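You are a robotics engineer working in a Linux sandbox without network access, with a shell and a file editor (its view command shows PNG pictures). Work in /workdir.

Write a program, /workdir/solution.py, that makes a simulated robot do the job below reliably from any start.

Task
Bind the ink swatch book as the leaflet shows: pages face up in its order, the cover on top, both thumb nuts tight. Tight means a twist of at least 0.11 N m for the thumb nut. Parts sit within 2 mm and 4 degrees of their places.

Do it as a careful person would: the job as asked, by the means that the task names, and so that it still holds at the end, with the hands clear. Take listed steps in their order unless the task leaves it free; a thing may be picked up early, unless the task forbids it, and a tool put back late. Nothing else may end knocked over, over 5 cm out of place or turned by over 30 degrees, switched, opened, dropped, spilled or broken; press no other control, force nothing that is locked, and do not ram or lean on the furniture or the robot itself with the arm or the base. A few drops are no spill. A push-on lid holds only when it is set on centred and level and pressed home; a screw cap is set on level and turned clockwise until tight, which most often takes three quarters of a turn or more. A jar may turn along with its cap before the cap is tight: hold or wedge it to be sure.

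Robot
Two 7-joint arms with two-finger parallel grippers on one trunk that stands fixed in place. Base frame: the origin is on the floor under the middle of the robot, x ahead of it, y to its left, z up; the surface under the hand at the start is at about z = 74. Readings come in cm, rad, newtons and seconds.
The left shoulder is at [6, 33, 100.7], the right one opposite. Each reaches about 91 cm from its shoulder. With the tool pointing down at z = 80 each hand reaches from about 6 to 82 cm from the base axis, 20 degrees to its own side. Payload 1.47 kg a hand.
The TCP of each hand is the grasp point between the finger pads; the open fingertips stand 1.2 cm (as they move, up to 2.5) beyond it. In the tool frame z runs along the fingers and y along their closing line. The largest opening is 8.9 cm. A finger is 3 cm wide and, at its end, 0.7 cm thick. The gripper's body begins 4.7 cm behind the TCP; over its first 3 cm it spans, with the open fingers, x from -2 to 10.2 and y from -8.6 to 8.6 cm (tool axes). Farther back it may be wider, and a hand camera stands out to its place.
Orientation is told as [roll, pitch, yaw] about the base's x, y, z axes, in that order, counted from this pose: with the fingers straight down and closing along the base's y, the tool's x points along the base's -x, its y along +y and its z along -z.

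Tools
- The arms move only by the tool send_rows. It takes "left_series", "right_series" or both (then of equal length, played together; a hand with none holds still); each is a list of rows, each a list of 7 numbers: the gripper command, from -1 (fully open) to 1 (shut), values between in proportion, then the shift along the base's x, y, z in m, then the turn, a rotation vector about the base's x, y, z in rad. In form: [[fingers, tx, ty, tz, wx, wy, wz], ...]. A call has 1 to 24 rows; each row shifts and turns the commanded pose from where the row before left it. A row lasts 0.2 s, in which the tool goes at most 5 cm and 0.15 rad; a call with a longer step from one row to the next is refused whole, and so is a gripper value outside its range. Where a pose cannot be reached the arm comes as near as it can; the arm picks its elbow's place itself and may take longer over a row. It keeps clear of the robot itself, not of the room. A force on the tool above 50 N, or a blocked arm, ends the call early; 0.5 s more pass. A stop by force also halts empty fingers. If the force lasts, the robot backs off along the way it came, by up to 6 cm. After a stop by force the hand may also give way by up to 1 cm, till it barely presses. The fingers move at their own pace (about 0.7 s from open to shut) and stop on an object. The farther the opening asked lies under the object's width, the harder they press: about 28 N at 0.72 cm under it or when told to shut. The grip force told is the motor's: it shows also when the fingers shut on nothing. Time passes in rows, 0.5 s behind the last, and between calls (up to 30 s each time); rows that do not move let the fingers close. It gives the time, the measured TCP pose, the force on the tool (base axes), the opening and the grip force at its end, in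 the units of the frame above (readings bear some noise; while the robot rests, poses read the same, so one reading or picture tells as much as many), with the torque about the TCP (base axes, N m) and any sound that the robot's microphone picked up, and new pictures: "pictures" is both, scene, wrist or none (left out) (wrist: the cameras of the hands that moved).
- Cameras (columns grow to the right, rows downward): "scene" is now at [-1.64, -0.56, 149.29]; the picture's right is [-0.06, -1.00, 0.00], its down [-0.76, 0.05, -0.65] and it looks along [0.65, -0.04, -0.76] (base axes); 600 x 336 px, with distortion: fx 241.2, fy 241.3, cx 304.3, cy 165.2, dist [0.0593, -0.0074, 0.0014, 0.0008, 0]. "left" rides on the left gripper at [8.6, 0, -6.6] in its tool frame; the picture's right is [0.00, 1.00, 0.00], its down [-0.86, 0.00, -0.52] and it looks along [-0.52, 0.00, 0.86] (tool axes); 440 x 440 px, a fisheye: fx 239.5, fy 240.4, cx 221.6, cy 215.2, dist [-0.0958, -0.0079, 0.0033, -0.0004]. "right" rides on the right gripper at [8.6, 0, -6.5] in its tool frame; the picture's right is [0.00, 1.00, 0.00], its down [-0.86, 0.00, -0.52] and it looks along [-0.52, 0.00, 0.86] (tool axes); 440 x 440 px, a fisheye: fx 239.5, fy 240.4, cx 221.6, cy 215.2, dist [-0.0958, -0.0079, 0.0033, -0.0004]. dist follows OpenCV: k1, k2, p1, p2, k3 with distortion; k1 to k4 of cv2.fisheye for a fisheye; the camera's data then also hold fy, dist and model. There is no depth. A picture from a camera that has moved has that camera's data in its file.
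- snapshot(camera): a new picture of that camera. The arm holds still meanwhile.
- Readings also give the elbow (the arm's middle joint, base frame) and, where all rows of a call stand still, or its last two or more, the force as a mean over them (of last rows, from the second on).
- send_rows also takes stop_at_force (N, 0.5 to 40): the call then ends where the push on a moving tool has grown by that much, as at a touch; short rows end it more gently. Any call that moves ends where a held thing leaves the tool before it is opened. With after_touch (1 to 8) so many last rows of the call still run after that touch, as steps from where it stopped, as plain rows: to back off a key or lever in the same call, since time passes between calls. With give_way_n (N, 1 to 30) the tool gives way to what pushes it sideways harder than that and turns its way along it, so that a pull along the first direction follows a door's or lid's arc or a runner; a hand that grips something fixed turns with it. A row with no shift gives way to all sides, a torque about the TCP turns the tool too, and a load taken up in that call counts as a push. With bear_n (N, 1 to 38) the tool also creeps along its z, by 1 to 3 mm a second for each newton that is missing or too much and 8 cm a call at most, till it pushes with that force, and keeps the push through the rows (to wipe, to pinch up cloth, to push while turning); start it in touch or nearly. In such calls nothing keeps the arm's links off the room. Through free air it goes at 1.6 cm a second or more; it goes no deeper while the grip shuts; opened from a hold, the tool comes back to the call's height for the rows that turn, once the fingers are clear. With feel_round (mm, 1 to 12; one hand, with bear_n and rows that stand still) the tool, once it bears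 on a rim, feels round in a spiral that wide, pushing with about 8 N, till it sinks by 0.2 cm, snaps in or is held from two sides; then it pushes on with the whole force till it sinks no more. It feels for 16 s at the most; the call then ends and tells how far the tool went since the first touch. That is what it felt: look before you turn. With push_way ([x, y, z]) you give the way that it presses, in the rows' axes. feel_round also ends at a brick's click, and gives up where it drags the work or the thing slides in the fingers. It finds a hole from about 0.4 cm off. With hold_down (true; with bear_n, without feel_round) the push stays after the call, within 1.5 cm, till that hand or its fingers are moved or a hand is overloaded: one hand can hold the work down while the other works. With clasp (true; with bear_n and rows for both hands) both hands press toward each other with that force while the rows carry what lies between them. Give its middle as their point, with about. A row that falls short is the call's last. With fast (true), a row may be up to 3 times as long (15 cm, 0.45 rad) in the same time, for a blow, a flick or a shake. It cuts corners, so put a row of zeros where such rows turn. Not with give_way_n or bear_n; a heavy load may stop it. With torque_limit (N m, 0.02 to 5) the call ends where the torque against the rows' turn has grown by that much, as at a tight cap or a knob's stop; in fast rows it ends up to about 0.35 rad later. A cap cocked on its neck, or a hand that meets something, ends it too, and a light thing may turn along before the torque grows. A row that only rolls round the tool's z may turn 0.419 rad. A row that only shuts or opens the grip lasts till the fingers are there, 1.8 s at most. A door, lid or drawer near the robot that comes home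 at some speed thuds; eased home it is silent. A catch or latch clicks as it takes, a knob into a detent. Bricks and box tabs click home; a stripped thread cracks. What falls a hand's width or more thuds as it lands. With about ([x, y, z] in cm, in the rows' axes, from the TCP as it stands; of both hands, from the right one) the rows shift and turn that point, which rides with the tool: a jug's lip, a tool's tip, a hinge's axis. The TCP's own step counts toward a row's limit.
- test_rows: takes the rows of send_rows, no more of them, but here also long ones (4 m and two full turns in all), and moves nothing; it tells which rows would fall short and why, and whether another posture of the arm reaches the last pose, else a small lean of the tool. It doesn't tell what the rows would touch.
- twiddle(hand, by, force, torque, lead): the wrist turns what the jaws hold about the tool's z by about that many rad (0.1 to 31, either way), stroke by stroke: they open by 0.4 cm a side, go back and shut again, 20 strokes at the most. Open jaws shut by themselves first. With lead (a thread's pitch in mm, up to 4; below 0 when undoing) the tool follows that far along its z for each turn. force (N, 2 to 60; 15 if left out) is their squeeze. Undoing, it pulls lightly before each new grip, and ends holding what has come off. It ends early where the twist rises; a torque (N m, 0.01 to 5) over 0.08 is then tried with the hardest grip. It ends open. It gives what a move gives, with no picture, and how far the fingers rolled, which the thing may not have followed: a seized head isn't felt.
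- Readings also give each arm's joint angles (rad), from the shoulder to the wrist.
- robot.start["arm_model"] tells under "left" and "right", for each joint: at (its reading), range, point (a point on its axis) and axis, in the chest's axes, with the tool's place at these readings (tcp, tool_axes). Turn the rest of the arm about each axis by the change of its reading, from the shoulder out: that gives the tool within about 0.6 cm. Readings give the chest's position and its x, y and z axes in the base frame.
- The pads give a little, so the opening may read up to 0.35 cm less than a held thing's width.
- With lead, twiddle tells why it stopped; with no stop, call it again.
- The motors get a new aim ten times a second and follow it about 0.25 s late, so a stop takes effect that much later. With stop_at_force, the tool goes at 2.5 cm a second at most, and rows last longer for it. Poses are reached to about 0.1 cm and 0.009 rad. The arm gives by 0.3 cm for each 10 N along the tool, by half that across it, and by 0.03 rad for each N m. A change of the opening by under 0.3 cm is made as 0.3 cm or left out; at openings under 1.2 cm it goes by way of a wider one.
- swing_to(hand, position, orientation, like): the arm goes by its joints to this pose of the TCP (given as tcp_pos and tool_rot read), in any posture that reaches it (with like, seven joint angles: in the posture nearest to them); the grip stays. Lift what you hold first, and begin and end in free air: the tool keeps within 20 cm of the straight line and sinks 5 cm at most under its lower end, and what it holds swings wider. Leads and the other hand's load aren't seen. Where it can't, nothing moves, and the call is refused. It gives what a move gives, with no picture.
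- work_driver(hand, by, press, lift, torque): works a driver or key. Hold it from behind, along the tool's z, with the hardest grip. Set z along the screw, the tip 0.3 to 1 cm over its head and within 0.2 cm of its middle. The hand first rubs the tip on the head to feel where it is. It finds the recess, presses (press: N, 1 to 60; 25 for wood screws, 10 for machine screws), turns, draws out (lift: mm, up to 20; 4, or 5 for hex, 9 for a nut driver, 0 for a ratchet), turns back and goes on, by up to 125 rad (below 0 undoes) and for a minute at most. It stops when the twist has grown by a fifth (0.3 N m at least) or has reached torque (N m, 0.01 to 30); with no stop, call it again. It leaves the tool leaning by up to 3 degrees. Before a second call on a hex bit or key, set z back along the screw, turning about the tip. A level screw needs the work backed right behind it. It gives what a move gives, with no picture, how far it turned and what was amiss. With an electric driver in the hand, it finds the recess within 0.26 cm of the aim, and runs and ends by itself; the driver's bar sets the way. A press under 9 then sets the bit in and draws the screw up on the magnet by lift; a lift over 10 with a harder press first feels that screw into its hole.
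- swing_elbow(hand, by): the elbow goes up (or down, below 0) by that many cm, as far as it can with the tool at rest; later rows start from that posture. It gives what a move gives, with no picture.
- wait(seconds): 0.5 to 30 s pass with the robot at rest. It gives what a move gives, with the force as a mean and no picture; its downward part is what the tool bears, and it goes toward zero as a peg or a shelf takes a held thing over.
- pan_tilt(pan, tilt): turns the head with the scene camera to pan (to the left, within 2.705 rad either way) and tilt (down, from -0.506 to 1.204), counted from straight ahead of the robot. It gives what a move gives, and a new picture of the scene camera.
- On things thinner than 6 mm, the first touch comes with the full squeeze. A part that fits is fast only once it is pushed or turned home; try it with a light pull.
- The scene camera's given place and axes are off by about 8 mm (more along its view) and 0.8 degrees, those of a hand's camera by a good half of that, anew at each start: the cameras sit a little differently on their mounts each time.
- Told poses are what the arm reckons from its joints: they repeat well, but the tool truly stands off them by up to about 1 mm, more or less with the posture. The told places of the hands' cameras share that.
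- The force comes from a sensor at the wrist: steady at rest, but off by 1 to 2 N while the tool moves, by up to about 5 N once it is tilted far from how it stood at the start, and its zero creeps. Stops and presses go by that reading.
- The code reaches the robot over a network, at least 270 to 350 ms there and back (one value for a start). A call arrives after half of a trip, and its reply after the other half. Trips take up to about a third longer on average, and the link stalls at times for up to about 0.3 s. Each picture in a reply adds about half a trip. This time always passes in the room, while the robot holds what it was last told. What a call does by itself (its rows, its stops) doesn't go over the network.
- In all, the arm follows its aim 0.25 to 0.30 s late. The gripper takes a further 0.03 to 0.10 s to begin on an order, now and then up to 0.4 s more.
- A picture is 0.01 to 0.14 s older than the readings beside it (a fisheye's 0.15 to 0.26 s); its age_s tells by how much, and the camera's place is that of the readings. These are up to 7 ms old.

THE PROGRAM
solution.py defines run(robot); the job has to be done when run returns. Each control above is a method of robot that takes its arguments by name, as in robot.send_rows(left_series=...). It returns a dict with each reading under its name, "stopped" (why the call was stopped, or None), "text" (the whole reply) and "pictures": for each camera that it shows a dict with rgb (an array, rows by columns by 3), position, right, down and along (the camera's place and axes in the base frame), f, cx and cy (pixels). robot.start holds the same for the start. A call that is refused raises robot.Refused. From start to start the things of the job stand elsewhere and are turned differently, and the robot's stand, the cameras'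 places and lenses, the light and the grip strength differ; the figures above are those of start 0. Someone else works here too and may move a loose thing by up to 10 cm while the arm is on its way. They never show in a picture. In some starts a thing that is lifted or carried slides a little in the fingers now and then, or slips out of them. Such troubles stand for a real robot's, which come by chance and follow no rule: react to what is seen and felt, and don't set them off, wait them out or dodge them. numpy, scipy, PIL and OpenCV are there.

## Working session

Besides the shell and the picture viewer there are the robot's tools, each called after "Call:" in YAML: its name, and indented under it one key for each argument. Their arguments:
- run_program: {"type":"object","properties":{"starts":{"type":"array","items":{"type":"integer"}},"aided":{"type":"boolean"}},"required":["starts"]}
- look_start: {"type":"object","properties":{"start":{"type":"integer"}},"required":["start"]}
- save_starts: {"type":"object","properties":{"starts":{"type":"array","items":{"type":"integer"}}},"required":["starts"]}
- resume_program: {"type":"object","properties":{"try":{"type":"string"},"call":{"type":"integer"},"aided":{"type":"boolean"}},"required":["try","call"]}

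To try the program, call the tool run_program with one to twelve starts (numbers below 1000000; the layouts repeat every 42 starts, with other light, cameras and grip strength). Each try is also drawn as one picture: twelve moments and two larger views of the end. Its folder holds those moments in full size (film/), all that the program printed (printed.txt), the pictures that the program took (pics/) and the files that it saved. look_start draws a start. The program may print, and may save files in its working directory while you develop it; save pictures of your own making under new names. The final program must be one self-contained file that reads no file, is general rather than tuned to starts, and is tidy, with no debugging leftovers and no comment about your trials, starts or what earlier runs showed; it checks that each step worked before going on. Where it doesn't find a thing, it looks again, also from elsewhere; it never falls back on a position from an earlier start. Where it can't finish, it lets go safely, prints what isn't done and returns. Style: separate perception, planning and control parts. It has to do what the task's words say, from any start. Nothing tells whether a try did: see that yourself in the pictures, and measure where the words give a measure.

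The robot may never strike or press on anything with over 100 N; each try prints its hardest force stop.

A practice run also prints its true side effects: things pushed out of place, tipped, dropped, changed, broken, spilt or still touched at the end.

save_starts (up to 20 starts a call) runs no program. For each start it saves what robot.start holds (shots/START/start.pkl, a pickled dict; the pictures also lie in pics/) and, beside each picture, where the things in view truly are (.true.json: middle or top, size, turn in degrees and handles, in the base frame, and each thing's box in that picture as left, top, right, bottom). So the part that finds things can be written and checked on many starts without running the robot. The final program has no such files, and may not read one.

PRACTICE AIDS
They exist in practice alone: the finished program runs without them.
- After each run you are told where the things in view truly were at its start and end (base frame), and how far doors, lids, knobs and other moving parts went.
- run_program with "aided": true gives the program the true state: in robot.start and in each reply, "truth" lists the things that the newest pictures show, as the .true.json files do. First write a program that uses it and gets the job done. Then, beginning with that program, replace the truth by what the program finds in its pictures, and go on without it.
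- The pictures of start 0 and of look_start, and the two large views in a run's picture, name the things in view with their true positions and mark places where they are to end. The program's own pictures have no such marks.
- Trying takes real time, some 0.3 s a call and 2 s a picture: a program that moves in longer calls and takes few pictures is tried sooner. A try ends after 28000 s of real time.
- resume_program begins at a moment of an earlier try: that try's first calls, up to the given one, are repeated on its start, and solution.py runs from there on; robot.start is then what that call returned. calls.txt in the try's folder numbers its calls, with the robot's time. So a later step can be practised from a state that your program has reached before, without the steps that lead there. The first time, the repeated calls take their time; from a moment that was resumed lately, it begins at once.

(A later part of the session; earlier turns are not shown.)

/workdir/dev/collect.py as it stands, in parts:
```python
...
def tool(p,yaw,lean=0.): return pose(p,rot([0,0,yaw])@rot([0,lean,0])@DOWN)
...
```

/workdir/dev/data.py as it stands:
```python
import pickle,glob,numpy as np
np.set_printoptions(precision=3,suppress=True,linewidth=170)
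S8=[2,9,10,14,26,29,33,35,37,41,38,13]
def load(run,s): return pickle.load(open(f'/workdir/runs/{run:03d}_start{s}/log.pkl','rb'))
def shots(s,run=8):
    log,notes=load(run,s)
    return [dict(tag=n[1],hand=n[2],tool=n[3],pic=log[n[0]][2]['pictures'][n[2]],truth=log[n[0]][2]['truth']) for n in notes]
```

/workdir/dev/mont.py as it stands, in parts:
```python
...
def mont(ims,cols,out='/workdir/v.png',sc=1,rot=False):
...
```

View /workdir/v.png

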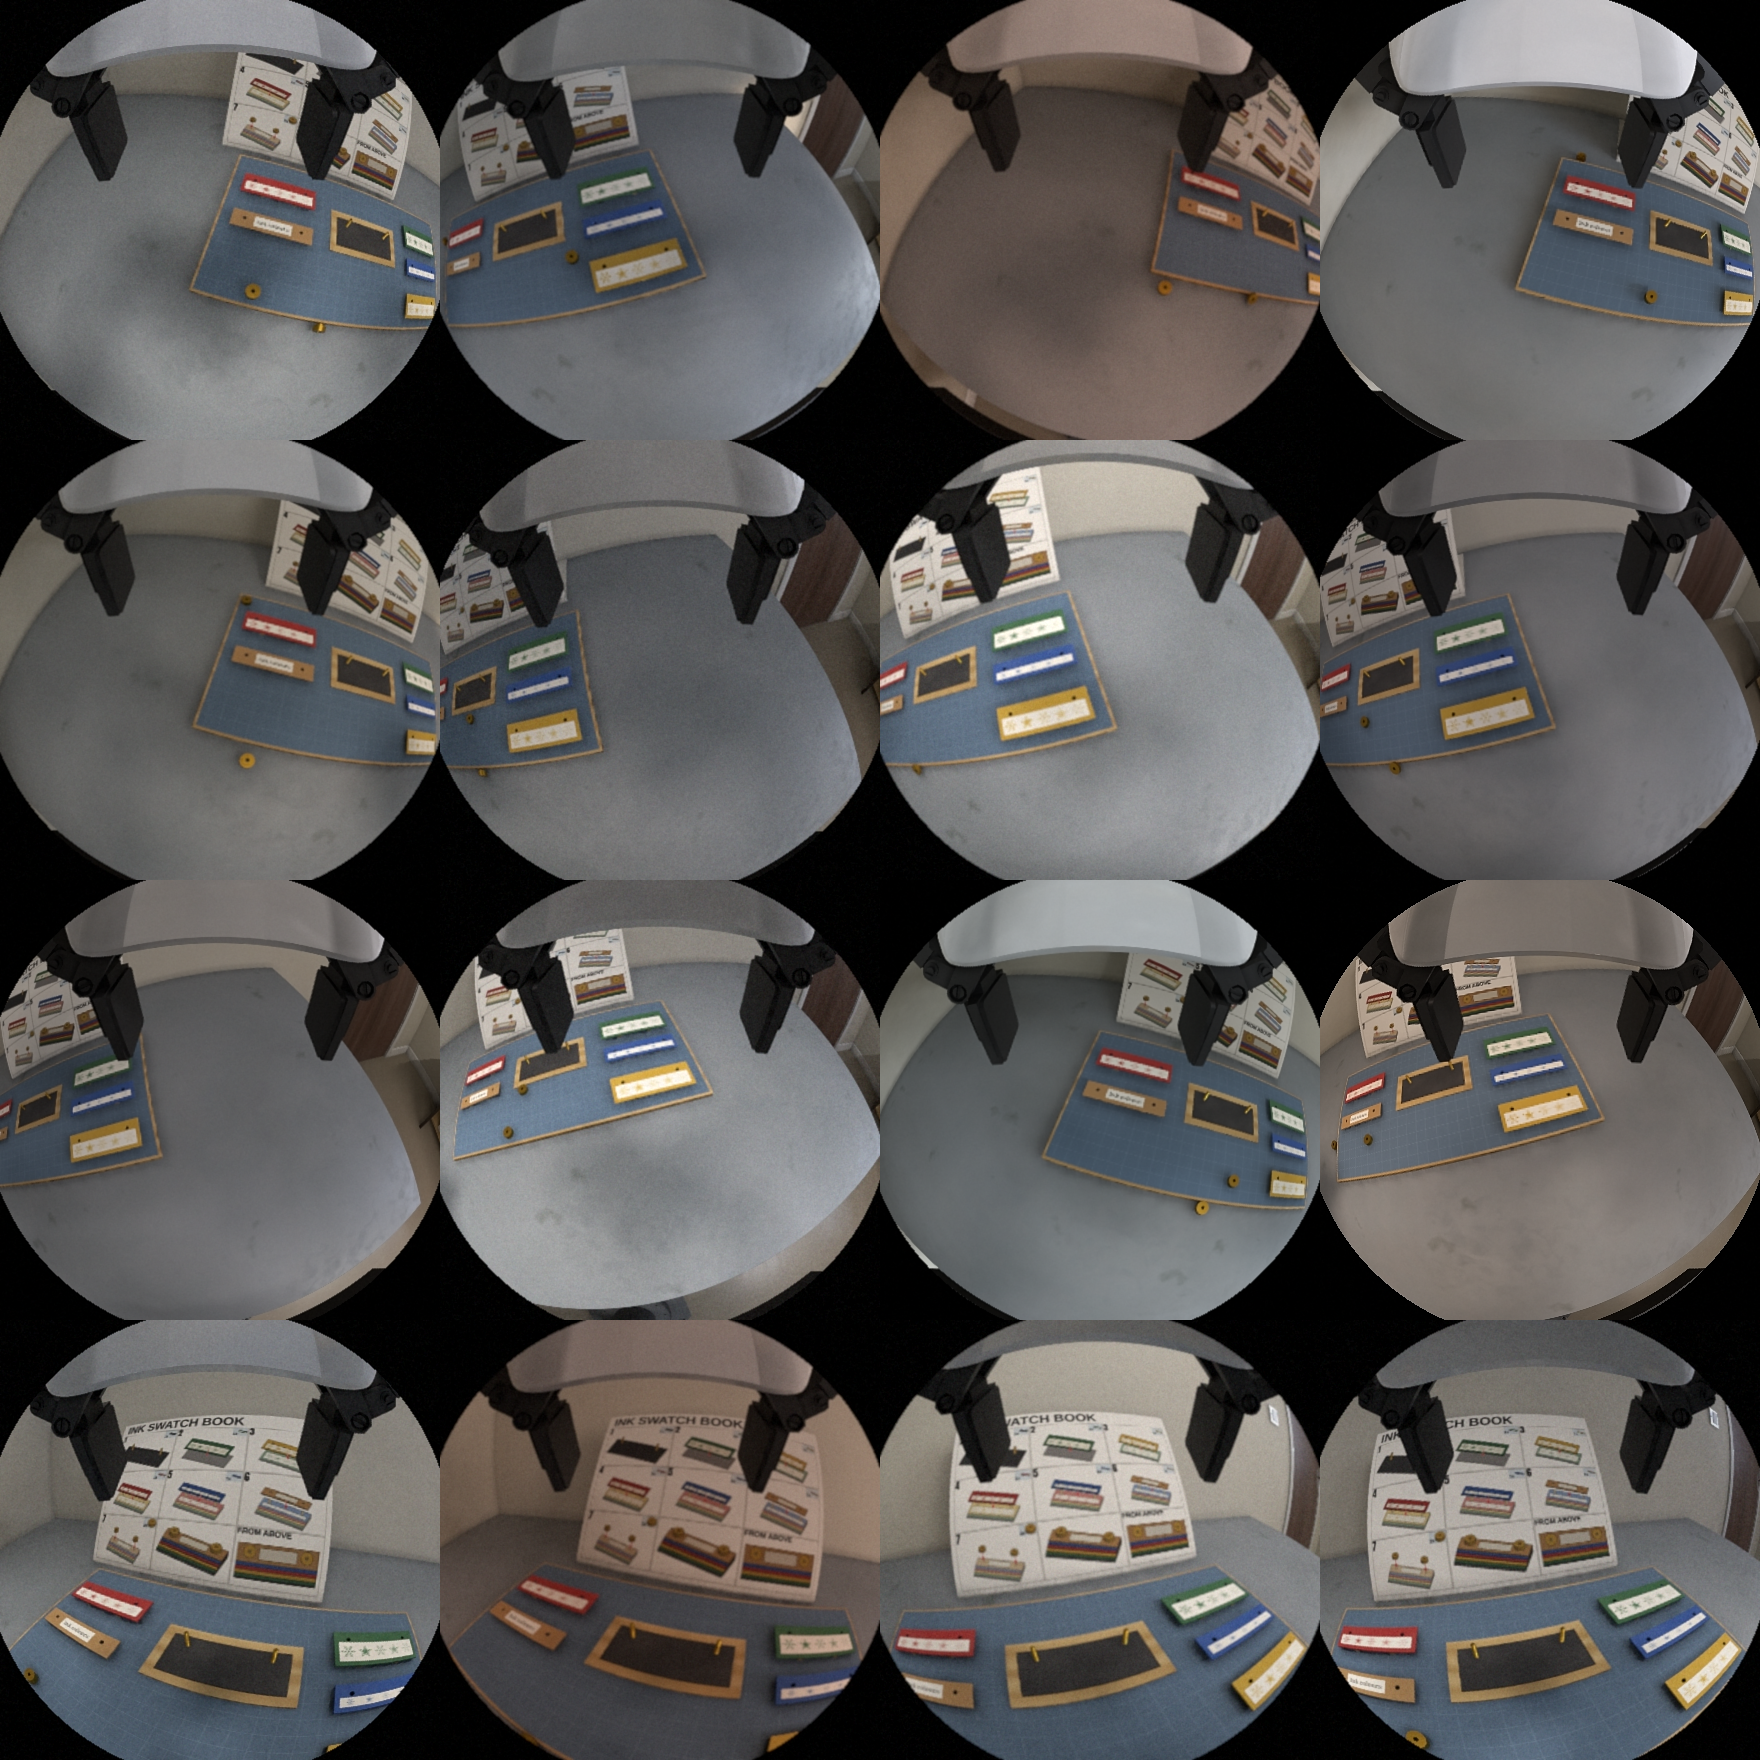

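```bash
mkdir -p /workdir/dev/src && cd /workdir/dev && cat > src/a_head.py <<'E'
"""Binds the ink swatch book: pages and cover onto the posts, then both thumb nuts tight.

Lengths are in cm, angles in rad, poses are 4 x 4 matrices in the base frame.
The file has five parts: known shapes, perception, planning, control and the job.
"""
from collections import namedtuple
from itertools import permutations, product

import cv2
import numpy as np
from scipy.ndimage import gaussian_filter1d
from scipy.optimize import least_squares, minimize
from scipy.spatial.transform import Rotation

# =============================================================================
# Known shapes and geometry
# =============================================================================

Rect = namedtuple("Rect", "x depth length")  # middle along x, size along x, size along y
Sheet = namedtuple("Sheet", "name outline label")

# Board axes: the origin is the middle of the top of the wooden frame round the
# binding plate, x points to the book's spine. A sheet's axes lie likewise on its top.
FRAME = Rect(0, 8.2, 15.7)
POCKET = Rect(0, 5.8, 13.3)
BOARD = Rect(-1.95, 28.0, 54.0)
MAT = Rect(-1.95, 27.2, 53.2)
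MAT_Z, TABLE_Z, RISER_Z, POST_TIP_Z = -0.3, -1.2, 0.5, 2.1
POST_X, POST_Y = 1.55, 4.6

SHEET_THICKNESS, HOLE_INSET, HOLE_RADIUS = 0.2, 1.3, 0.28
PAGES = [Sheet(name, Rect(0, depth, 13.2), Rect(-0.6, depth - 2.4, 12.0))
         for name, depth in (("green", 5.4), ("gold", 4.8), ("red", 4.2), ("blue", 3.6))]
COVER = Sheet("cover", Rect(0, 3.0, 13.2), Rect(0, 1.8, 6.0))

# Nut axes: the origin is the middle of its head, z points away from its collar.
NUT_RADIUS, NUT_HEAD, COLLAR_RADIUS, COLLAR_HEIGHT = 1.025, 0.8, 0.7, 0.3

# Colours once a picture has been balanced on the mat.
COLOURS = {
    "mat": (62, 82, 105), "table": (100, 107, 117), "wood": (140, 120, 88), "plate": (45, 46, 51),
    "paper": (160, 165, 172), "green": (42, 82, 56), "gold": (135, 112, 40), "red": (120, 40, 45),
    "blue": (42, 66, 135), "cover": (135, 105, 75), "brass": (100, 80, 20),
}

TABLE_GUESS = 74.0
FULL_OPENING = 8.87
X, Y, Z = np.eye(3)
TOOL_DOWN = np.diag([-1.0, 1.0, -1.0])


class Trouble(Exception):
    """A step did not work out."""


def rotation(vector):
    return Rotation.from_rotvec(vector).as_matrix()


def rotation_vector(matrix):
    return Rotation.from_matrix(matrix).as_rotvec()


def pose_of(position=(0, 0, 0), axes=np.eye(3)):
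    pose = np.eye(4)
    pose[:3, :3], pose[:3, 3] = axes, position
    return pose


def nudge(six):
    """The pose made of a shift and a rotation vector."""
    return pose_of(six[:3], rotation(six[3:]))


def shifted(pose, shift):
    return pose_of(shift) @ pose


def inverse(pose):
    return np.linalg.inv(pose)


def carry(pose, points):
    """Points given in the axes of a pose, in the axes that the pose is given in."""
    return np.asarray(points, float) @ pose[:3, :3].T + pose[:3, 3]


def unit(vectors):
    return vectors / (np.linalg.norm(vectors, axis=-1, keepdims=True) + 1e-12)


def yaw_of(pose):
    return np.arctan2(pose[1, 0], pose[0, 0])


def tilt_of(pose):
    return np.arccos(np.clip(pose[2, 2], -1, 1))


def gap(a, b):
    """Distance and angle between two poses."""
    return np.linalg.norm(a[:3, 3] - b[:3, 3]), np.linalg.norm(rotation_vector(a[:3, :3] @ b[:3, :3].T))


def grown(rect, margin):
    return Rect(rect.x, rect.depth + 2 * margin, rect.length + 2 * margin)


def outside(rect, points):
    """How far points lie outside a rectangle (below 0: inside)."""
    return np.maximum(np.abs(points[..., 0] - rect.x) - rect.depth / 2, np.abs(points[..., 1]) - rect.length / 2)


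def lattice(xs, ys, z=0.0):
    x, y = np.meshgrid(xs, ys, indexing="ij")
    return np.stack([x, y, np.full_like(x, z, dtype=float)], -1)


def circle(count):
    angles = np.arange(count) * 2 * np.pi / count
    return np.stack([np.cos(angles), np.sin(angles), 0 * angles], -1)


def tip_depth(opening):
    """How far the fingertips stand beyond the TCP; they swing on 5.5 cm links."""
    return np.sqrt(5.5 ** 2 - (opening / 2 - 0.9) ** 2) - 3.0


def gripper_boxes(opening):
    """Corners of boxes round the fingers and the body, in tool axes."""
    half, tip = opening / 2, tip_depth(opening)
    finger = [((-1.0, 1.0), (half, half + 0.7), (tip - 2.0, tip)),
              ((-1.6, 1.6), (half, half + 0.7), (tip - 4.5, tip - 1.2)),
              ((-1.2, 1.2), (half, half + 1.4), (tip - 4.5, tip - 1.7)),
              ((-1.8, 1.8), (half, half + 2.2), (tip - 7.0, tip - 3.6)),
              ((-1.5, 1.5), (half, half + 4.4), (tip - 7.0, tip - 5.0))]
    boxes = [np.array(list(product(*box))) * [1, side, 1] for box in finger for side in (1, -1)]
    return boxes + [np.array(list(product((-2, 3.8), np.linspace(-5.5, 5.5, 9), (-6.0, -4.5))))]

E
cat > src/b_see.py <<'E'

# =============================================================================
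# Perception
# =============================================================================

# Points on the edges of a thing, the edges' directions, the way out of the surface
# that each edge bounds, that surface's colour, and the height of the wall under the edge.
Edges = namedtuple("Edges", "points tangents outward colours walls")


def tint(rgb):
    """Two log colour ratios and the log brightness."""
    red, green, blue = np.moveaxis(np.log(np.maximum(rgb, 0) + 6.0), -1, 0)
    return np.stack([red - green, blue - green, (red + green + blue) / 3], -1)


def likeness(rgb, colour, slack=1.0):
    """From 0 to 1, how much pixels look like a colour in any shade."""
    apart = (tint(rgb) - tint(np.asarray(colour, float))) / (np.array([0.13, 0.2, 0.5]) * slack)
    return np.exp(-0.5 * np.sum(apart ** 2, -1))


class View:
    """A hand camera's fisheye picture with the place it was taken from."""

    def __init__(self, picture, tool, opening, mount=np.eye(4)):
        axes = np.column_stack([picture["right"], picture["down"], picture["along"]])
        self.told = pose_of(picture["position"], rotation(rotation_vector(axes)))
        self.focal = np.array([picture["f"], picture["fy"]])
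        self.centre = np.array([picture["cx"], picture["cy"]])
        self.lens = np.r_[picture["dist"][::-1], 1.0]
        self.tool, self.opening = tool, opening
        self.rgb = np.asarray(picture["rgb"], np.float32)
        self.remount(mount)
        self.balance(self.rgb[self.free > 0], COLOURS["table"])

    def remount(self, mount):
        """Corrects the camera's told place and masks the rim and the gripper."""
        self.pose = self.told @ mount
        self.free = np.zeros(self.rgb.shape[:2], np.uint8)
        lit = cv2.medianBlur((self.rgb.max(-1) > 12).astype(np.uint8), 5)
        cv2.fillConvexPoly(self.free, cv2.convexHull(cv2.findNonZero(lit)), 1)
        for box in gripper_boxes(self.opening):
            corners = self.project(carry(self.tool, box)).round().astype(np.int32)
            cv2.fillConvexPoly(self.free, cv2.convexHull(corners), 0)
        self.free = cv2.erode(self.free, np.ones((7, 7), np.uint8), borderValue=0)

    def balance(self, samples, colour):
        self.rgb = self.rgb * (np.array(colour) / np.maximum(np.median(samples, 0), 1)).astype(np.float32)

    def balance_on_mat(self, board):
        spots = lattice(np.arange(-15, 12, 0.5), np.arange(-26, 26, 0.5), MAT_Z)
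        rgb, seen = self.sample(carry(board, spots[(outside(FRAME, spots) > 1) & (outside(MAT, spots) < -0.7)]))
        if seen.sum() > 150:
            hues = tint(rgb[seen])[:, :2]
            spread = np.linalg.norm(hues - np.median(hues, 0), axis=1)
            self.balance(rgb[seen][spread <= np.median(spread)], COLOURS["mat"])

    def project(self, points, pose=None):
        pose = self.pose if pose is None else pose
        local = (points - pose[:3, 3]) @ pose[:3, :3]
        angle = np.arctan2(np.hypot(local[..., 0], local[..., 1]), local[..., 2]).clip(0, 1.5)
        radius = angle * np.polyval(self.lens, angle ** 2)
        return unit(local[..., :2]) * radius[..., None] * self.focal + self.centre

    def at(self, pixels):
        """The colours at pixels, and which of them show the room."""
        shape = pixels.shape[:-1]
        table = pixels.reshape(shape[0], -1, 2).astype(np.float32)
        return (cv2.remap(self.rgb, table, None, cv2.INTER_LINEAR).reshape(*shape, 3),
                cv2.remap(self.free, table, None, cv2.INTER_NEAREST).reshape(shape) > 0)

    def sample(self, points):
        return self.at(self.project(points))


# ---- Fitting known outlines to the edges in pictures

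def rect_edges(rect, colour, z=0.0, hollow=False, wall=0.0, spacing=0.4):
    points, outward = [], []
    for normal, along, across, extent in ((X, Y, rect.depth, rect.length), (Y, X, rect.length, rect.depth)):
        for side, step in product((1, -1), np.linspace(-1, 1, max(4, int(extent / spacing)))):
            points.append([rect.x, 0, z] + side * normal * across / 2 + along * step * (extent / 2 - 0.25))
            outward.append(side * normal * (-1 if hollow else 1))
    return plane_edges(np.array(points), np.array(outward), colour, wall)


def ring_edges(centre, radius, colour, count, hollow=False):
    return plane_edges(centre + radius * circle(count), circle(count) * (-1 if hollow else 1), colour, 0.0)


def plane_edges(points, outward, colour, wall):
    count = len(points)
    return Edges(points, np.cross(Z, outward), outward, np.tile(COLOURS[colour], (count, 1)), np.full(count, wall))


def joined(*parts):
    return Edges(*(np.concatenate(field) for field in zip(*parts)))


def sheet_edges(sheet):
    holes = [ring_edges([sheet.outline.depth / 2 - HOLE_INSET, y, 0], HOLE_RADIUS, sheet.name, 10, hollow=True)
             for y in (POST_Y, -POST_Y)]
    return joined(rect_edges(sheet.outline, sheet.name, wall=SHEET_THICKNESS), rect_edges(sheet.label, "paper"), *holes)


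FRAME_EDGES = rect_edges(FRAME, "wood", spacing=0.3)
BOARD_EDGES = joined(FRAME_EDGES, rect_edges(MAT, "mat", MAT_Z, spacing=1.5))
EMPTY_BOARD_EDGES = joined(BOARD_EDGES, rect_edges(POCKET, "wood", hollow=True))


class EdgeMatch:
    """Where one picture shows the edges of a thing, sought within `reach` pixels of a guess."""

    STEP, MARGIN = 0.5, 6

    def __init__(self, view, edges, pose, reach, hidden=None):
        eye = carry(inverse(pose), view.pose[:3, 3])
        wall_in_sight = np.sum((eye - edges.points) * edges.outward, 1) > 0
        points = edges.points - np.outer(wall_in_sight * edges.walls / 2, Z)
        pixels, ahead, beyond = (view.project(carry(pose, points + 0.01 * way))
                                 for way in (0, edges.tangents, edges.outward))
        along = unit(ahead - pixels)
        normals = along[:, ::-1] * [1, -1]
        normals *= np.sign(np.sum(normals * (beyond - pixels), 1))[:, None]

        count = int(reach / self.STEP) + self.MARGIN
        offsets = np.arange(-count, count + 1) * self.STEP
        lines = pixels[:, None] + normals[:, None] * offsets[:, None]
        profile = np.mean([view.at(lines + side * along[:, None])[0] for side in (-1, 0, 1)], 0)
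        slope = np.linalg.norm(gaussian_filter1d(profile, 1.5, axis=1, order=1), axis=2) / self.STEP
        like = likeness(profile, edges.colours[:, None], slack=1.6)
        within, without = np.roll(like, self.MARGIN - 1, 1), np.roll(like, 1 - self.MARGIN, 1)
        before, after = np.roll(slope, 1, 1), np.roll(slope, -1, 1)
        score = np.sqrt(slope) * (within - without) * (slope > np.maximum(before, after)) * (slope > 2.5)
        score[:, np.abs(offsets) > reach] = 0
        best = np.arange(len(points)), score.argmax(1)
        bend = np.minimum(before[best] - 2 * slope[best] + after[best], -1e-6)
        offset = offsets[best[1]] + self.STEP * (before[best] - after[best]) / (2 * bend)

        in_sight = view.at(pixels)[1]
        if hidden is not None:
            in_sight &= ~hidden(view, carry(pose, points))
        found = in_sight & (score[best] > 0.3)
        self.view, self.in_sight = view, in_sight.sum()
        self.points, self.normals = points[found], normals[found]
        self.pixels = (pixels + normals * offset[:, None])[found]

    def misses(self, pose, camera=None):
        return np.sum((self.view.project(carry(pose, self.points), camera) - self.pixels) * self.normals, 1)


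def agreement(matches, pose):
    """The share of the edge points in sight that lie on an edge in the pictures."""
    hits = sum(np.sum(np.abs(match.misses(pose)) < 1.0) for match in matches)
    return hits / max(sum(match.in_sight for match in matches), 25)


def robust_solution(misses, start):
    return least_squares(misses, start, loss="cauchy", f_scale=0.5, x_scale="jac", max_nfev=40).x


LEVEL = np.array([3, 3, 3, 1e-4, 1e-4, 1.0])
FREE = np.array([3, 3, 3, 0.3, 0.3, 1.0])


def fit_pose(views, edges, guess, leeway, reaches=(8, 4, 2, 2), hidden=None):
    """Refines a pose, with this leeway along and about its axes; gives it and the agreement."""
    change = np.zeros(6)
    for reach in reaches:
        matches = [EdgeMatch(view, edges, guess @ nudge(change * leeway), reach, hidden) for view in views]

        def misses(trial):
            pose = guess @ nudge(trial * leeway)
            return np.concatenate([match.misses(pose) * 2 / reach for match in matches] + [0.3 * trial])

        change = robust_solution(misses, change)
    pose = guess @ nudge(change * leeway)
    return pose, agreement(matches, pose)


def calibrate(views, board):
    """From views of the empty board: how the camera sits on its mount, the board's pose, the agreement."""
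    leeway = np.r_[LEVEL, 1, 1, 1, 0.02, 0.02, 0.02]
    matches = []
    for view in views:
        pose = find_frame([view], board[2, 3], near=board)
        if pose is not None:
            matches.append(EdgeMatch(view, EMPTY_BOARD_EDGES, pose, 2))
    if len(matches) < 3:
        return np.eye(4), board, 0.0

    def misses(trial, softness):
        pose, mount = board @ nudge((trial * leeway)[:6]), nudge((trial * leeway)[6:])
        return np.concatenate([m.misses(pose, m.view.told @ mount) / softness for m in matches] + [0.3 * trial])

    change = np.zeros(12)
    for softness, reach in ((10, 5), (2, 3), (1, 2), (1, 2)):
        change = robust_solution(lambda trial: misses(trial, softness), change)
        pose, mount = board @ nudge((change * leeway)[:6]), nudge((change * leeway)[6:])
        for view in views:
            view.remount(mount)
            view.balance_on_mat(pose)
        matches = [EdgeMatch(view, EMPTY_BOARD_EDGES, pose, reach) for view in views]
    return mount, pose, agreement(matches, pose)


# ---- Finding things in a map of the work surface

class SurfaceMap:
    """Pictures laid out flat on a level plane."""

    CELL = 0.25

    def __init__(self, views, centre, half_size):
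        xs, ys = (centre[k] + np.arange(-half_size[k], half_size[k], self.CELL) for k in (0, 1))
        self.points = lattice(xs, ys, centre[2])
        self.rgb = np.zeros(self.points.shape, np.float32)
        nearest = np.full(self.points.shape[:2], np.inf)
        for view in views:
            rgb, seen = view.sample(self.points)
            distance = np.linalg.norm(self.points - view.pose[:3, 3], axis=-1)
            better = seen & (distance < nearest)
            self.rgb[better], nearest[better] = rgb[better], distance[better]
        self.seen = np.isfinite(nearest)

    def match(self, zones, yaws):
        """The best level pose of a pattern of zones (colour, rectangle, cut-out, weight), and its score."""
        steps = np.arange(-40, 41) * self.CELL
        layers = {name: np.where(self.seen, likeness(self.rgb, COLOURS[name], 1.3), 0.2).astype(np.float32)
                  for name in {zone[0] for zone in zones}}
        best_pose, best_score = None, -np.inf
        for yaw in yaws:
            spots = lattice(steps, steps) @ rotation(yaw * Z)
            score = 0
            for name, rect, cut, weight in zones:
                kernel = np.clip(0.5 - outside(rect, spots) / self.CELL, 0, 1)
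                if cut is not None:
                    kernel *= np.clip(0.5 + outside(cut, spots) / self.CELL, 0, 1)
                score = score + cv2.filter2D(layers[name], -1, kernel * weight / kernel.sum(),
                                             borderType=cv2.BORDER_CONSTANT)
            if score.max() > best_score:
                spot = self.points[np.unravel_index(score.argmax(), score.shape)]
                best_pose, best_score = pose_of(spot, rotation(yaw * Z)), score.max()
        return best_pose, best_score


def find_frame(views, height, near=None):
    """The pose of the empty binding frame, or None."""
    zones = [("wood", FRAME, POCKET, 0.45), ("plate", POCKET, None, 0.35), ("mat", grown(FRAME, 1.2), FRAME, 0.2)]
    if near is None:
        surface, yaws = SurfaceMap(views, (60, 0, height), (30, 45)), np.arange(-1.5, 1.51, 0.075)
    else:
        surface, yaws = SurfaceMap(views, near[:3, 3], (12, 14)), yaw_of(near) + np.array([-0.04, 0, 0.04])
    guess, score = surface.match(zones, yaws)
    if score < 0.35:
        return None
    for view in views:
        view.balance_on_mat(guess)
    edges = joined(FRAME_EDGES, rect_edges(POCKET, "wood", hollow=True))
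    pose, quality = fit_pose(views, edges, guess, LEVEL, reaches=(16, 8, 4, 2))
    return pose if quality > 0.6 else None


def find_sheet(views, sheet, board, near=None):
    """The pose of a sheet that lies face up, or None."""
    zones = [(sheet.name, sheet.outline, sheet.label, 0.65), ("paper", sheet.label, None, 0.35),
             (sheet.name, grown(sheet.outline, 0.8), sheet.outline, -0.3), (sheet.name, sheet.label, None, -0.2)]
    centre, half_size = (board[:3, 3], (28, 42)) if near is None else (near[:3, 3], (12, 12))
    surface = SurfaceMap(views, centre + (RISER_Z * Z if near is None else 0), half_size)
    guess, score = surface.match(zones, yaw_of(board) + np.arange(72) * np.pi / 36)
    if score < 0.3:
        return None
    edges = sheet_edges(sheet)
    pose, _ = fit_pose(views, edges, guess, LEVEL, reaches=(8, 4))
    pose, quality = fit_pose(views, edges, pose, FREE, reaches=(5, 3, 2))
    if quality < 0.55:
        return None
    return spine_forward(views, sheet, pose) if sheet.label.x == 0 else pose


def spine_forward(views, sheet, pose):
    """Of a pose and its half turn, the one whose holes lie where the pictures show them."""
    holes = np.concatenate([[sheet.outline.depth / 2 - HOLE_INSET, y, 0] + 0.12 * circle(6) for y in (POST_Y, -POST_Y)])

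    def card_at_holes(trial):
        samples = [view.sample(carry(trial, holes)) for view in views]
        return sum(np.where(seen, likeness(rgb, COLOURS[sheet.name], 1.5), 0.5).sum() for rgb, seen in samples)

    return min((pose, pose @ pose_of(axes=rotation(np.pi * Z))), key=card_at_holes)

E
cat > build.sh <<'E'
#!/bin/bash
cd /workdir/dev; cat src/[a-z]_*.py > sol.py
E
chmod +x build.sh; ./build.sh
cat > t1.py <<'E'
from data import *; from mont import *; from sol import *
import time
cal={}
for s in S8:
    K=shots(s)
    for h in ('left','right'):
        k=[k for k in K if k['hand']==h]
        t=time.time()
        v=View(k[0]['pic'],k[0]['tool'],8.87)
        b=find_frame([v],75.2)
        tr=[t for q in K for t in q['truth'] if t['name']=='binding plate'][0]['centre']
        print(s,h,tr,None if b is None else (b[:3,3],round(yaw_of(b),3)),end=' ')
        if b is None: b=pose_of([tr[0]+.5,tr[1]-.5,75.6])
        V=[View(q['pic'],q['tool'],8.87) for q in k if q['tag'] in('cal','leaf')]
        if np.std([q['tool'][0,0] for q in k if q['tag']=='cal'])<.3: print(); continue
        for v in V: v.balance_on_mat(b)
        m,B,q=calibrate(V,b)
        print('|',B[:3,3],round(yaw_of(B),4),m[:3,3],rotation_vector(m[:3,:3]),round(q,2),round(time.time()-t,1))
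        cal[s,h]=(m,B)
pickle.dump(cal,open('cal.pkl','wb'))
E
python3 t1.py | sed 's/np.float64//g;s/array//g'
```

```text
2 left [63.4, 0.5, 76.1] (([62.798,  0.75 , 75.323]), (-0.0)) | [63.463  0.677 75.195] -0.004 [-0.276  0.072  0.557] [-0.005 -0.005  0.002] 0.97 3.2
2 right [63.4, 0.5, 76.1] (([63.547,  0.361, 74.051]), (-0.001)) | [63.605  0.447 75.057] -0.0025 [-0.099  0.29  -0.697] [-0.004  0.005  0.001] 0.9 3.3
9 left [63.5, -4.5, 76.1] (([63.457, -4.027, 74.414]), (-0.011)) | [63.413 -4.39  75.216] -0.0012 [-0.481  0.085 -0.537] [ 0.005  0.003 -0.005] 0.96 2.9
9 right [63.5, -4.5, 76.1] (([63.238, -4.177, 74.969]), (0.009)) | [63.406 -4.404 75.197] 0.0053 [-0.031 -0.115 -0.45 ] [-0.    -0.006  0.006] 0.92 3.3
10 left [68.5, -9.5, 76.1] (([68.593, -9.177, 75.152]), (-0.009)) | [68.335 -9.563 75.309] -0.0057 [ 0.095 -0.21  -0.566] [ 0.008 -0.003  0.002] 0.91 3.5
10 right [68.5, -9.5, 76.1] (([68.449, -9.77 , 75.745]), (0.002)) | [68.512 -9.481 74.936] 0.0047 [ 0.151 -0.61   0.489] [ 0.003  0.005 -0.003] 0.91 3.2
14 left [63.4, 0.5, 76.1] (([63.981,  0.51 , 73.648]), (0.004)) | [63.388  0.549 75.297] 0.002 [ 0.335  0.314 -1.698] [-0.001 -0.003  0.001] 0.96 2.9
14 right [63.4, 0.5, 76.1] (([62.876,  0.223, 75.451]), (-0.01)) | [63.531  0.533 75.158] -0.0013 [0.155 0.318 0.588] [-0.005  0.005 -0.006] 0.97 2.8
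26 left [63.4, 0.5, 76.1] (([63.544,  0.597, 75.149]), (0.006)) | [63.462  0.409 75.352] 0.0058 [-0.143 -0.164 -0.059] [-0.003  0.001 -0.001] 0.96 2.7
26 right [63.4, 0.5, 76.1] (([62.688,  0.277, 75.356]), (0.009)) | [63.41   0.491 75.152] 0.0038 [ 0.342 -0.007  0.797] [-0.001  0.004  0.003] 0.97 2.8
29 left [63.5, 10.5, 76.1] (([63.406, 10.223, 75.133]), (0.002)) 
29 right [63.5, 10.5, 76.1] (([63.021, 11.203, 74.793]), (0.006)) | [63.447 10.422 75.119] -0.0002 [-0.727  0.199  0.02 ] [-0.008  0.001  0.005] 0.96 3.2
33 left [63.5, 0.5, 76.1] (([63.44 ,  0.07 , 75.783]), (0.01)) | [63.473  0.517 75.264] 0.003 [0.268 0.051 0.326] [0.001 0.005 0.006] 0.96 3.2
33 right [63.5, 0.5, 76.1] (([63.017,  0.529, 76.641]), (0.004)) | [63.429  0.567 75.169] 0.0037 [-0.017 -0.556  1.194] [-0.004  0.002 -0.002] 0.95 3.1
35 left [63.5, 0.5, 76.1] (([63.292,  0.224, 74.835]), (0.01)) 
35 right [63.5, 0.5, 76.1] (([63.528,  0.463, 74.996]), (0.006)) 
37 left [68.5, 10.5, 76.1] (([67.564,  9.968, 75.693]), (0.001)) 
37 right [68.5, 10.5, 76.1] (([67.838, 10.03 , 74.996]), (0.008)) | [68.385 10.48  75.206] 0.0015 [ 0.432 -0.    -0.225] [-0.005 -0.     0.005] 0.96 2.4
41 left [73.5, -9.5, 76.1] (([72.847, -9.612, 75.562]), (0.007)) | [73.453 -9.508 75.218] -0.0024 [0.02  0.557 0.313] [-0.003  0.     0.01 ] 0.94 2.5
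41 right [73.5, -9.5, 76.1] (([73.351, -9.606, 75.502]), (-0.008)) | [73.496 -9.476 75.142] -0.003 [-0.067 -0.147  0.342] [ 0.     0.001 -0.001] 0.95 2.2
38 left [63.4, 5.5, 76.1] (([63.094,  5.327, 74.753]), (-0.007)) | [63.442  5.591 75.25 ] 0.0017 [-0.152  0.2   -0.407] [-0.007  0.009 -0.008] 0.96 2.7
38 right [63.4, 5.5, 76.1] (([63.022,  5.653, 75.444]), (0.004)) | [63.417  5.674 75.113] -0.0003 [ 0.289  0.106 -0.155] [ 0.    -0.009  0.001] 0.96 2.7
13 left [68.5, -9.5, 76.1] (([68.782, -9.969, 74.51 ]), (-0.015)) | [68.515 -9.484 75.242] 0.001 [ 0.228 -0.397 -0.568] [-0.003  0.003 -0.013] 0.96 2.6
13 right [68.5, -9.5, 76.1] (([68.706, -9.779, 74.497]), (-0.008)) 
```

```bash
cd /workdir/dev && cat >> data.py <<'E'
def views(s,h,tags):
    import sol
    cal=pickle.load(open('/workdir/dev/cal.pkl','rb'))
    if (s,h) not in cal: return [],None
    m,B=cal[s,h]; V=[]
    for q in shots(s):
        if q['hand']==h and q['tag'] in tags:
            v=sol.View(q['pic'],q['tool'],8.87,m); v.balance_on_mat(B); v.truth=q['truth']; v.tag=q['tag']; V.append(v)
    return V,B
E
cat > t2.py <<'E'
from data import *; from mont import *; from sol import *
import time,collections
C=collections.defaultdict(list); ims=[]; mm=[]
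for s in S8:
    for h in ('left','right'):
        V,B=views(s,h,('over',)); 
        if not V: continue
        A,_=views(s,h,('over','cal','nut'))
        def col(n,P):
            for v in A:
                r,ok=v.sample(P)
                if ok.sum()>20: C[n].append(np.median(r[ok],0))
        out=[]
        for sh in PAGES+[COVER]:
            if (sh.name in('red','cover'))!=(h=='left'): continue
            t=time.time(); P=find_sheet(V,sh,B)
            tr=[t for q in V for t in q.truth if sh.name in t['name']][0]['centre']
            if P is None: out.append(sh.name+' None'); continue
            out.append(f'{sh.name} {np.round(P[:3,3]-tr-[0,0,.1],2)} y{yaw_of(P):.2f} t{tilt_of(P):.2f}')
            g=lattice(np.arange(-3,3,.2),np.arange(-7,7,.2))
            col(sh.name,carry(P,g[(outside(sh.outline,g)<-.25)&(outside(sh.label,g)>.25)])); col('paper',carry(P,g[outside(sh.label,g)<-.2]))
        print(s,h,*out,round(time.time()-t,1))
        g=lattice(np.arange(-22,18,.3),np.arange(-33,33,.3))
        col('wood',carry(B,g[(outside(FRAME,g)<-.25)&(outside(POCKET,g)>.25)])); col('plate',carry(B,g[outside(POCKET,g)<-.3])); col('table',carry(B,g[outside(BOARD,g)>1.5]))
        for v in A:
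            e=rect_edges(MAT,'mat',MAT_Z,spacing=1.5); m=EdgeMatch(v,e,B,3)
            if len(m.points)>5: mm.append(np.median(m.misses(B)))
print('mat miss',np.median(mm))
for n,c in C.items():
    c=np.array(c); t=tint(c); print(n,np.median(c,0).round(),np.percentile(t-np.median(t,0),[1,10,90,99],axis=0).T.round(2).tolist())
E
python3 t2.py
cat > t3.py <<'E'
from data import *; from mont import *; from sol import *
ims=[]
for s in S8:
    for h in ('left','right'):
        V,B=views(s,h,('nut',))
        for v in V:
            t=min([t for t in v.truth if t['name']=='thumb nut'],key=lambda t:np.linalg.norm(t['centre']-v.tool[:3,3]))
            u=v.project(np.array(t['centre']))
            im=cv2.resize(cv2.getRectSubPix(np.clip(v.rgb*1.3,0,255).astype(np.uint8),(70,70),tuple(map(float,u))),None,fx=2.5,fy=2.5,interpolation=cv2.INTER_CUBIC)
            cv2.putText(im,f"{s} t{t['tilt']}",(2,14),0,.5,(255,255,255)); ims.append(im)
mont(ims,9)
E
python3 t3.py
```

```text
2 left red [-0.04  0.11  0.02] y-0.01 t0.01 cover [-0.03  0.12  0.03] y-0.00 t0.01 1.8
2 right green [ 0.05 -0.05 -0.08] y-0.00 t0.01 gold [ 0.12  0.01 -0.01] y-0.01 t0.00 blue [ 0.07 -0.05 -0.1 ] y-0.00 t0.06 1.6
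9 left red [-0.02  0.17 -0.19] y0.00 t0.02 cover [-0.08  0.15 -0.15] y0.00 t0.01 1.6
9 right green [-0.05  0.13 -0.04] y0.00 t0.01 gold [-0.07  0.07 -0.01] y0.00 t0.01 blue [-0.07  0.08 -0.06] y0.00 t0.03 1.5
10 left red [-0.07 -0.07  0.01] y-0.00 t0.03 cover [-0.09 -0.05  0.07] y-0.00 t0.01 1.7
10 right green [ 0.03  0.16 -0.29] y0.00 t0.00 gold [ 0.03  0.1  -0.23] y0.00 t0.00 blue [ 0.01  0.1  -0.28] y0.00 t0.04 1.5
14 left red [-0.05  0.07  0.03] y0.01 t0.01 cover [-0.07  0.05  0.02] y0.00 t0.01 1.5
14 right green [0.05 0.01 0.06] y-0.00 t0.01 gold [0.12 0.06 0.12] y-0.01 t0.02 blue [0.08 0.04 0.11] y-0.00 t0.05 1.6
26 left red [ 0.02 -0.04 -0.02] y0.01 t0.02 cover [-0.02 -0.11  0.01] y0.01 t0.01 1.8
26 right green [-0.08 -0.06 -0.05] y0.00 t0.01 gold [-0.08 -0.09  0.05] y0.00 t0.00 blue [-0.09 -0.1  -0.02] y0.00 t0.05 1.9
29 right green [-0.05 -0.09 -0.06] y-0.00 t0.00 gold [-0.02 -0.04 -0.03] y-0.00 t0.00 blue [-0.05 -0.08 -0.05] y-0.00 t0.04 1.4
33 left red [0.   0.01 0.02] y0.00 t0.00 cover [-0.02 -0.03  0.02] y0.00 t0.01 1.8
33 right green [-0.04  0.11  0.09] y0.00 t0.01 gold [0.04 0.05 0.07] y0.00 t0.01 blue [-0.01  0.06  0.04] y0.00 t0.04 1.8
37 right green [-0.04  0.    0.03] y-0.00 t0.01 gold [-0.02 -0.    0.1 ] y-0.00 t0.01 blue [-0.05 -0.02  0.05] y-0.00 t0.06 1.7
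41 left red [-0.    0.01  0.07] y-0.00 t0.01 cover [0.01 0.   0.04] y-0.00 t0.01 1.9
41 right green [ 0.02  0.02 -0.09] y-0.01 t0.01 gold [ 0.    0.07 -0.05] y-0.00 t0.00 blue [ 0.01  0.02 -0.09] y-0.00 t0.03 1.8
38 left red [-0.01  0.11  0.02] y0.00 t0.02 cover [-0.04  0.09  0.04] y0.00 t0.00 1.7
38 right green [-0.05  0.19 -0.06] y0.00 t0.01 gold [-0.03  0.19 -0.05] y0.00 t0.01 blue [-0.04  0.18 -0.07] y0.00 t0.04 1.4
13 left red [ 0.12 -0.   -0.11] y0.01 t0.02 cover [ 0.05 -0.01 -0.05] y0.00 t0.01 1.9
mat miss 0.19978795945100253
red [103.  42.  44.] [[-0.96, -0.19, 0.05, 0.08], [-0.04, -0.02, 0.02, 0.09], [-0.42, -0.23, 0.17, 1.1]]
paper [159. 174. 181.] [[-0.05, -0.02, 0.03, 0.07], [-0.04, -0.02, 0.03, 0.07], [-0.45, -0.19, 0.14, 0.27]]
cover [113.  98.  72.] [[-0.27, -0.03, 0.01, 0.03], [-0.04, -0.01, 0.04, 0.4], [-0.37, -0.14, 0.11, 0.8]]
wood [122. 113.  86.] [[-0.04, -0.02, 0.02, 0.03], [-0.05, -0.04, 0.03, 0.06], [-0.24, -0.11, 0.07, 0.16]]
plate [37. 40. 43.] [[-0.01, -0.01, 0.01, 0.03], [-0.03, -0.01, 0.01, 0.02], [-0.21, -0.15, 0.12, 0.21]]
table [ 92. 105. 116.] [[-0.02, -0.01, 0.02, 0.04], [-0.07, -0.02, 0.01, 0.02], [-0.25, -0.15, 0.16, 0.32]]
green [51. 82. 66.] [[-0.05, -0.03, 0.04, 0.36], [-0.03, -0.02, 0.05, 0.26], [-0.38, -0.27, 0.11, 0.4]]
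gold [142. 128.  64.] [[-0.18, -0.04, 0.03, 0.05], [-0.06, -0.04, 0.18, 0.75], [-0.26, -0.16, 0.1, 0.15]]
blue [ 48.  73. 129.] [[-0.04, -0.02, 0.06, 0.3], [-0.51, -0.05, 0.02, 0.04], [-0.4, -0.21, 0.13, 0.41]]
```

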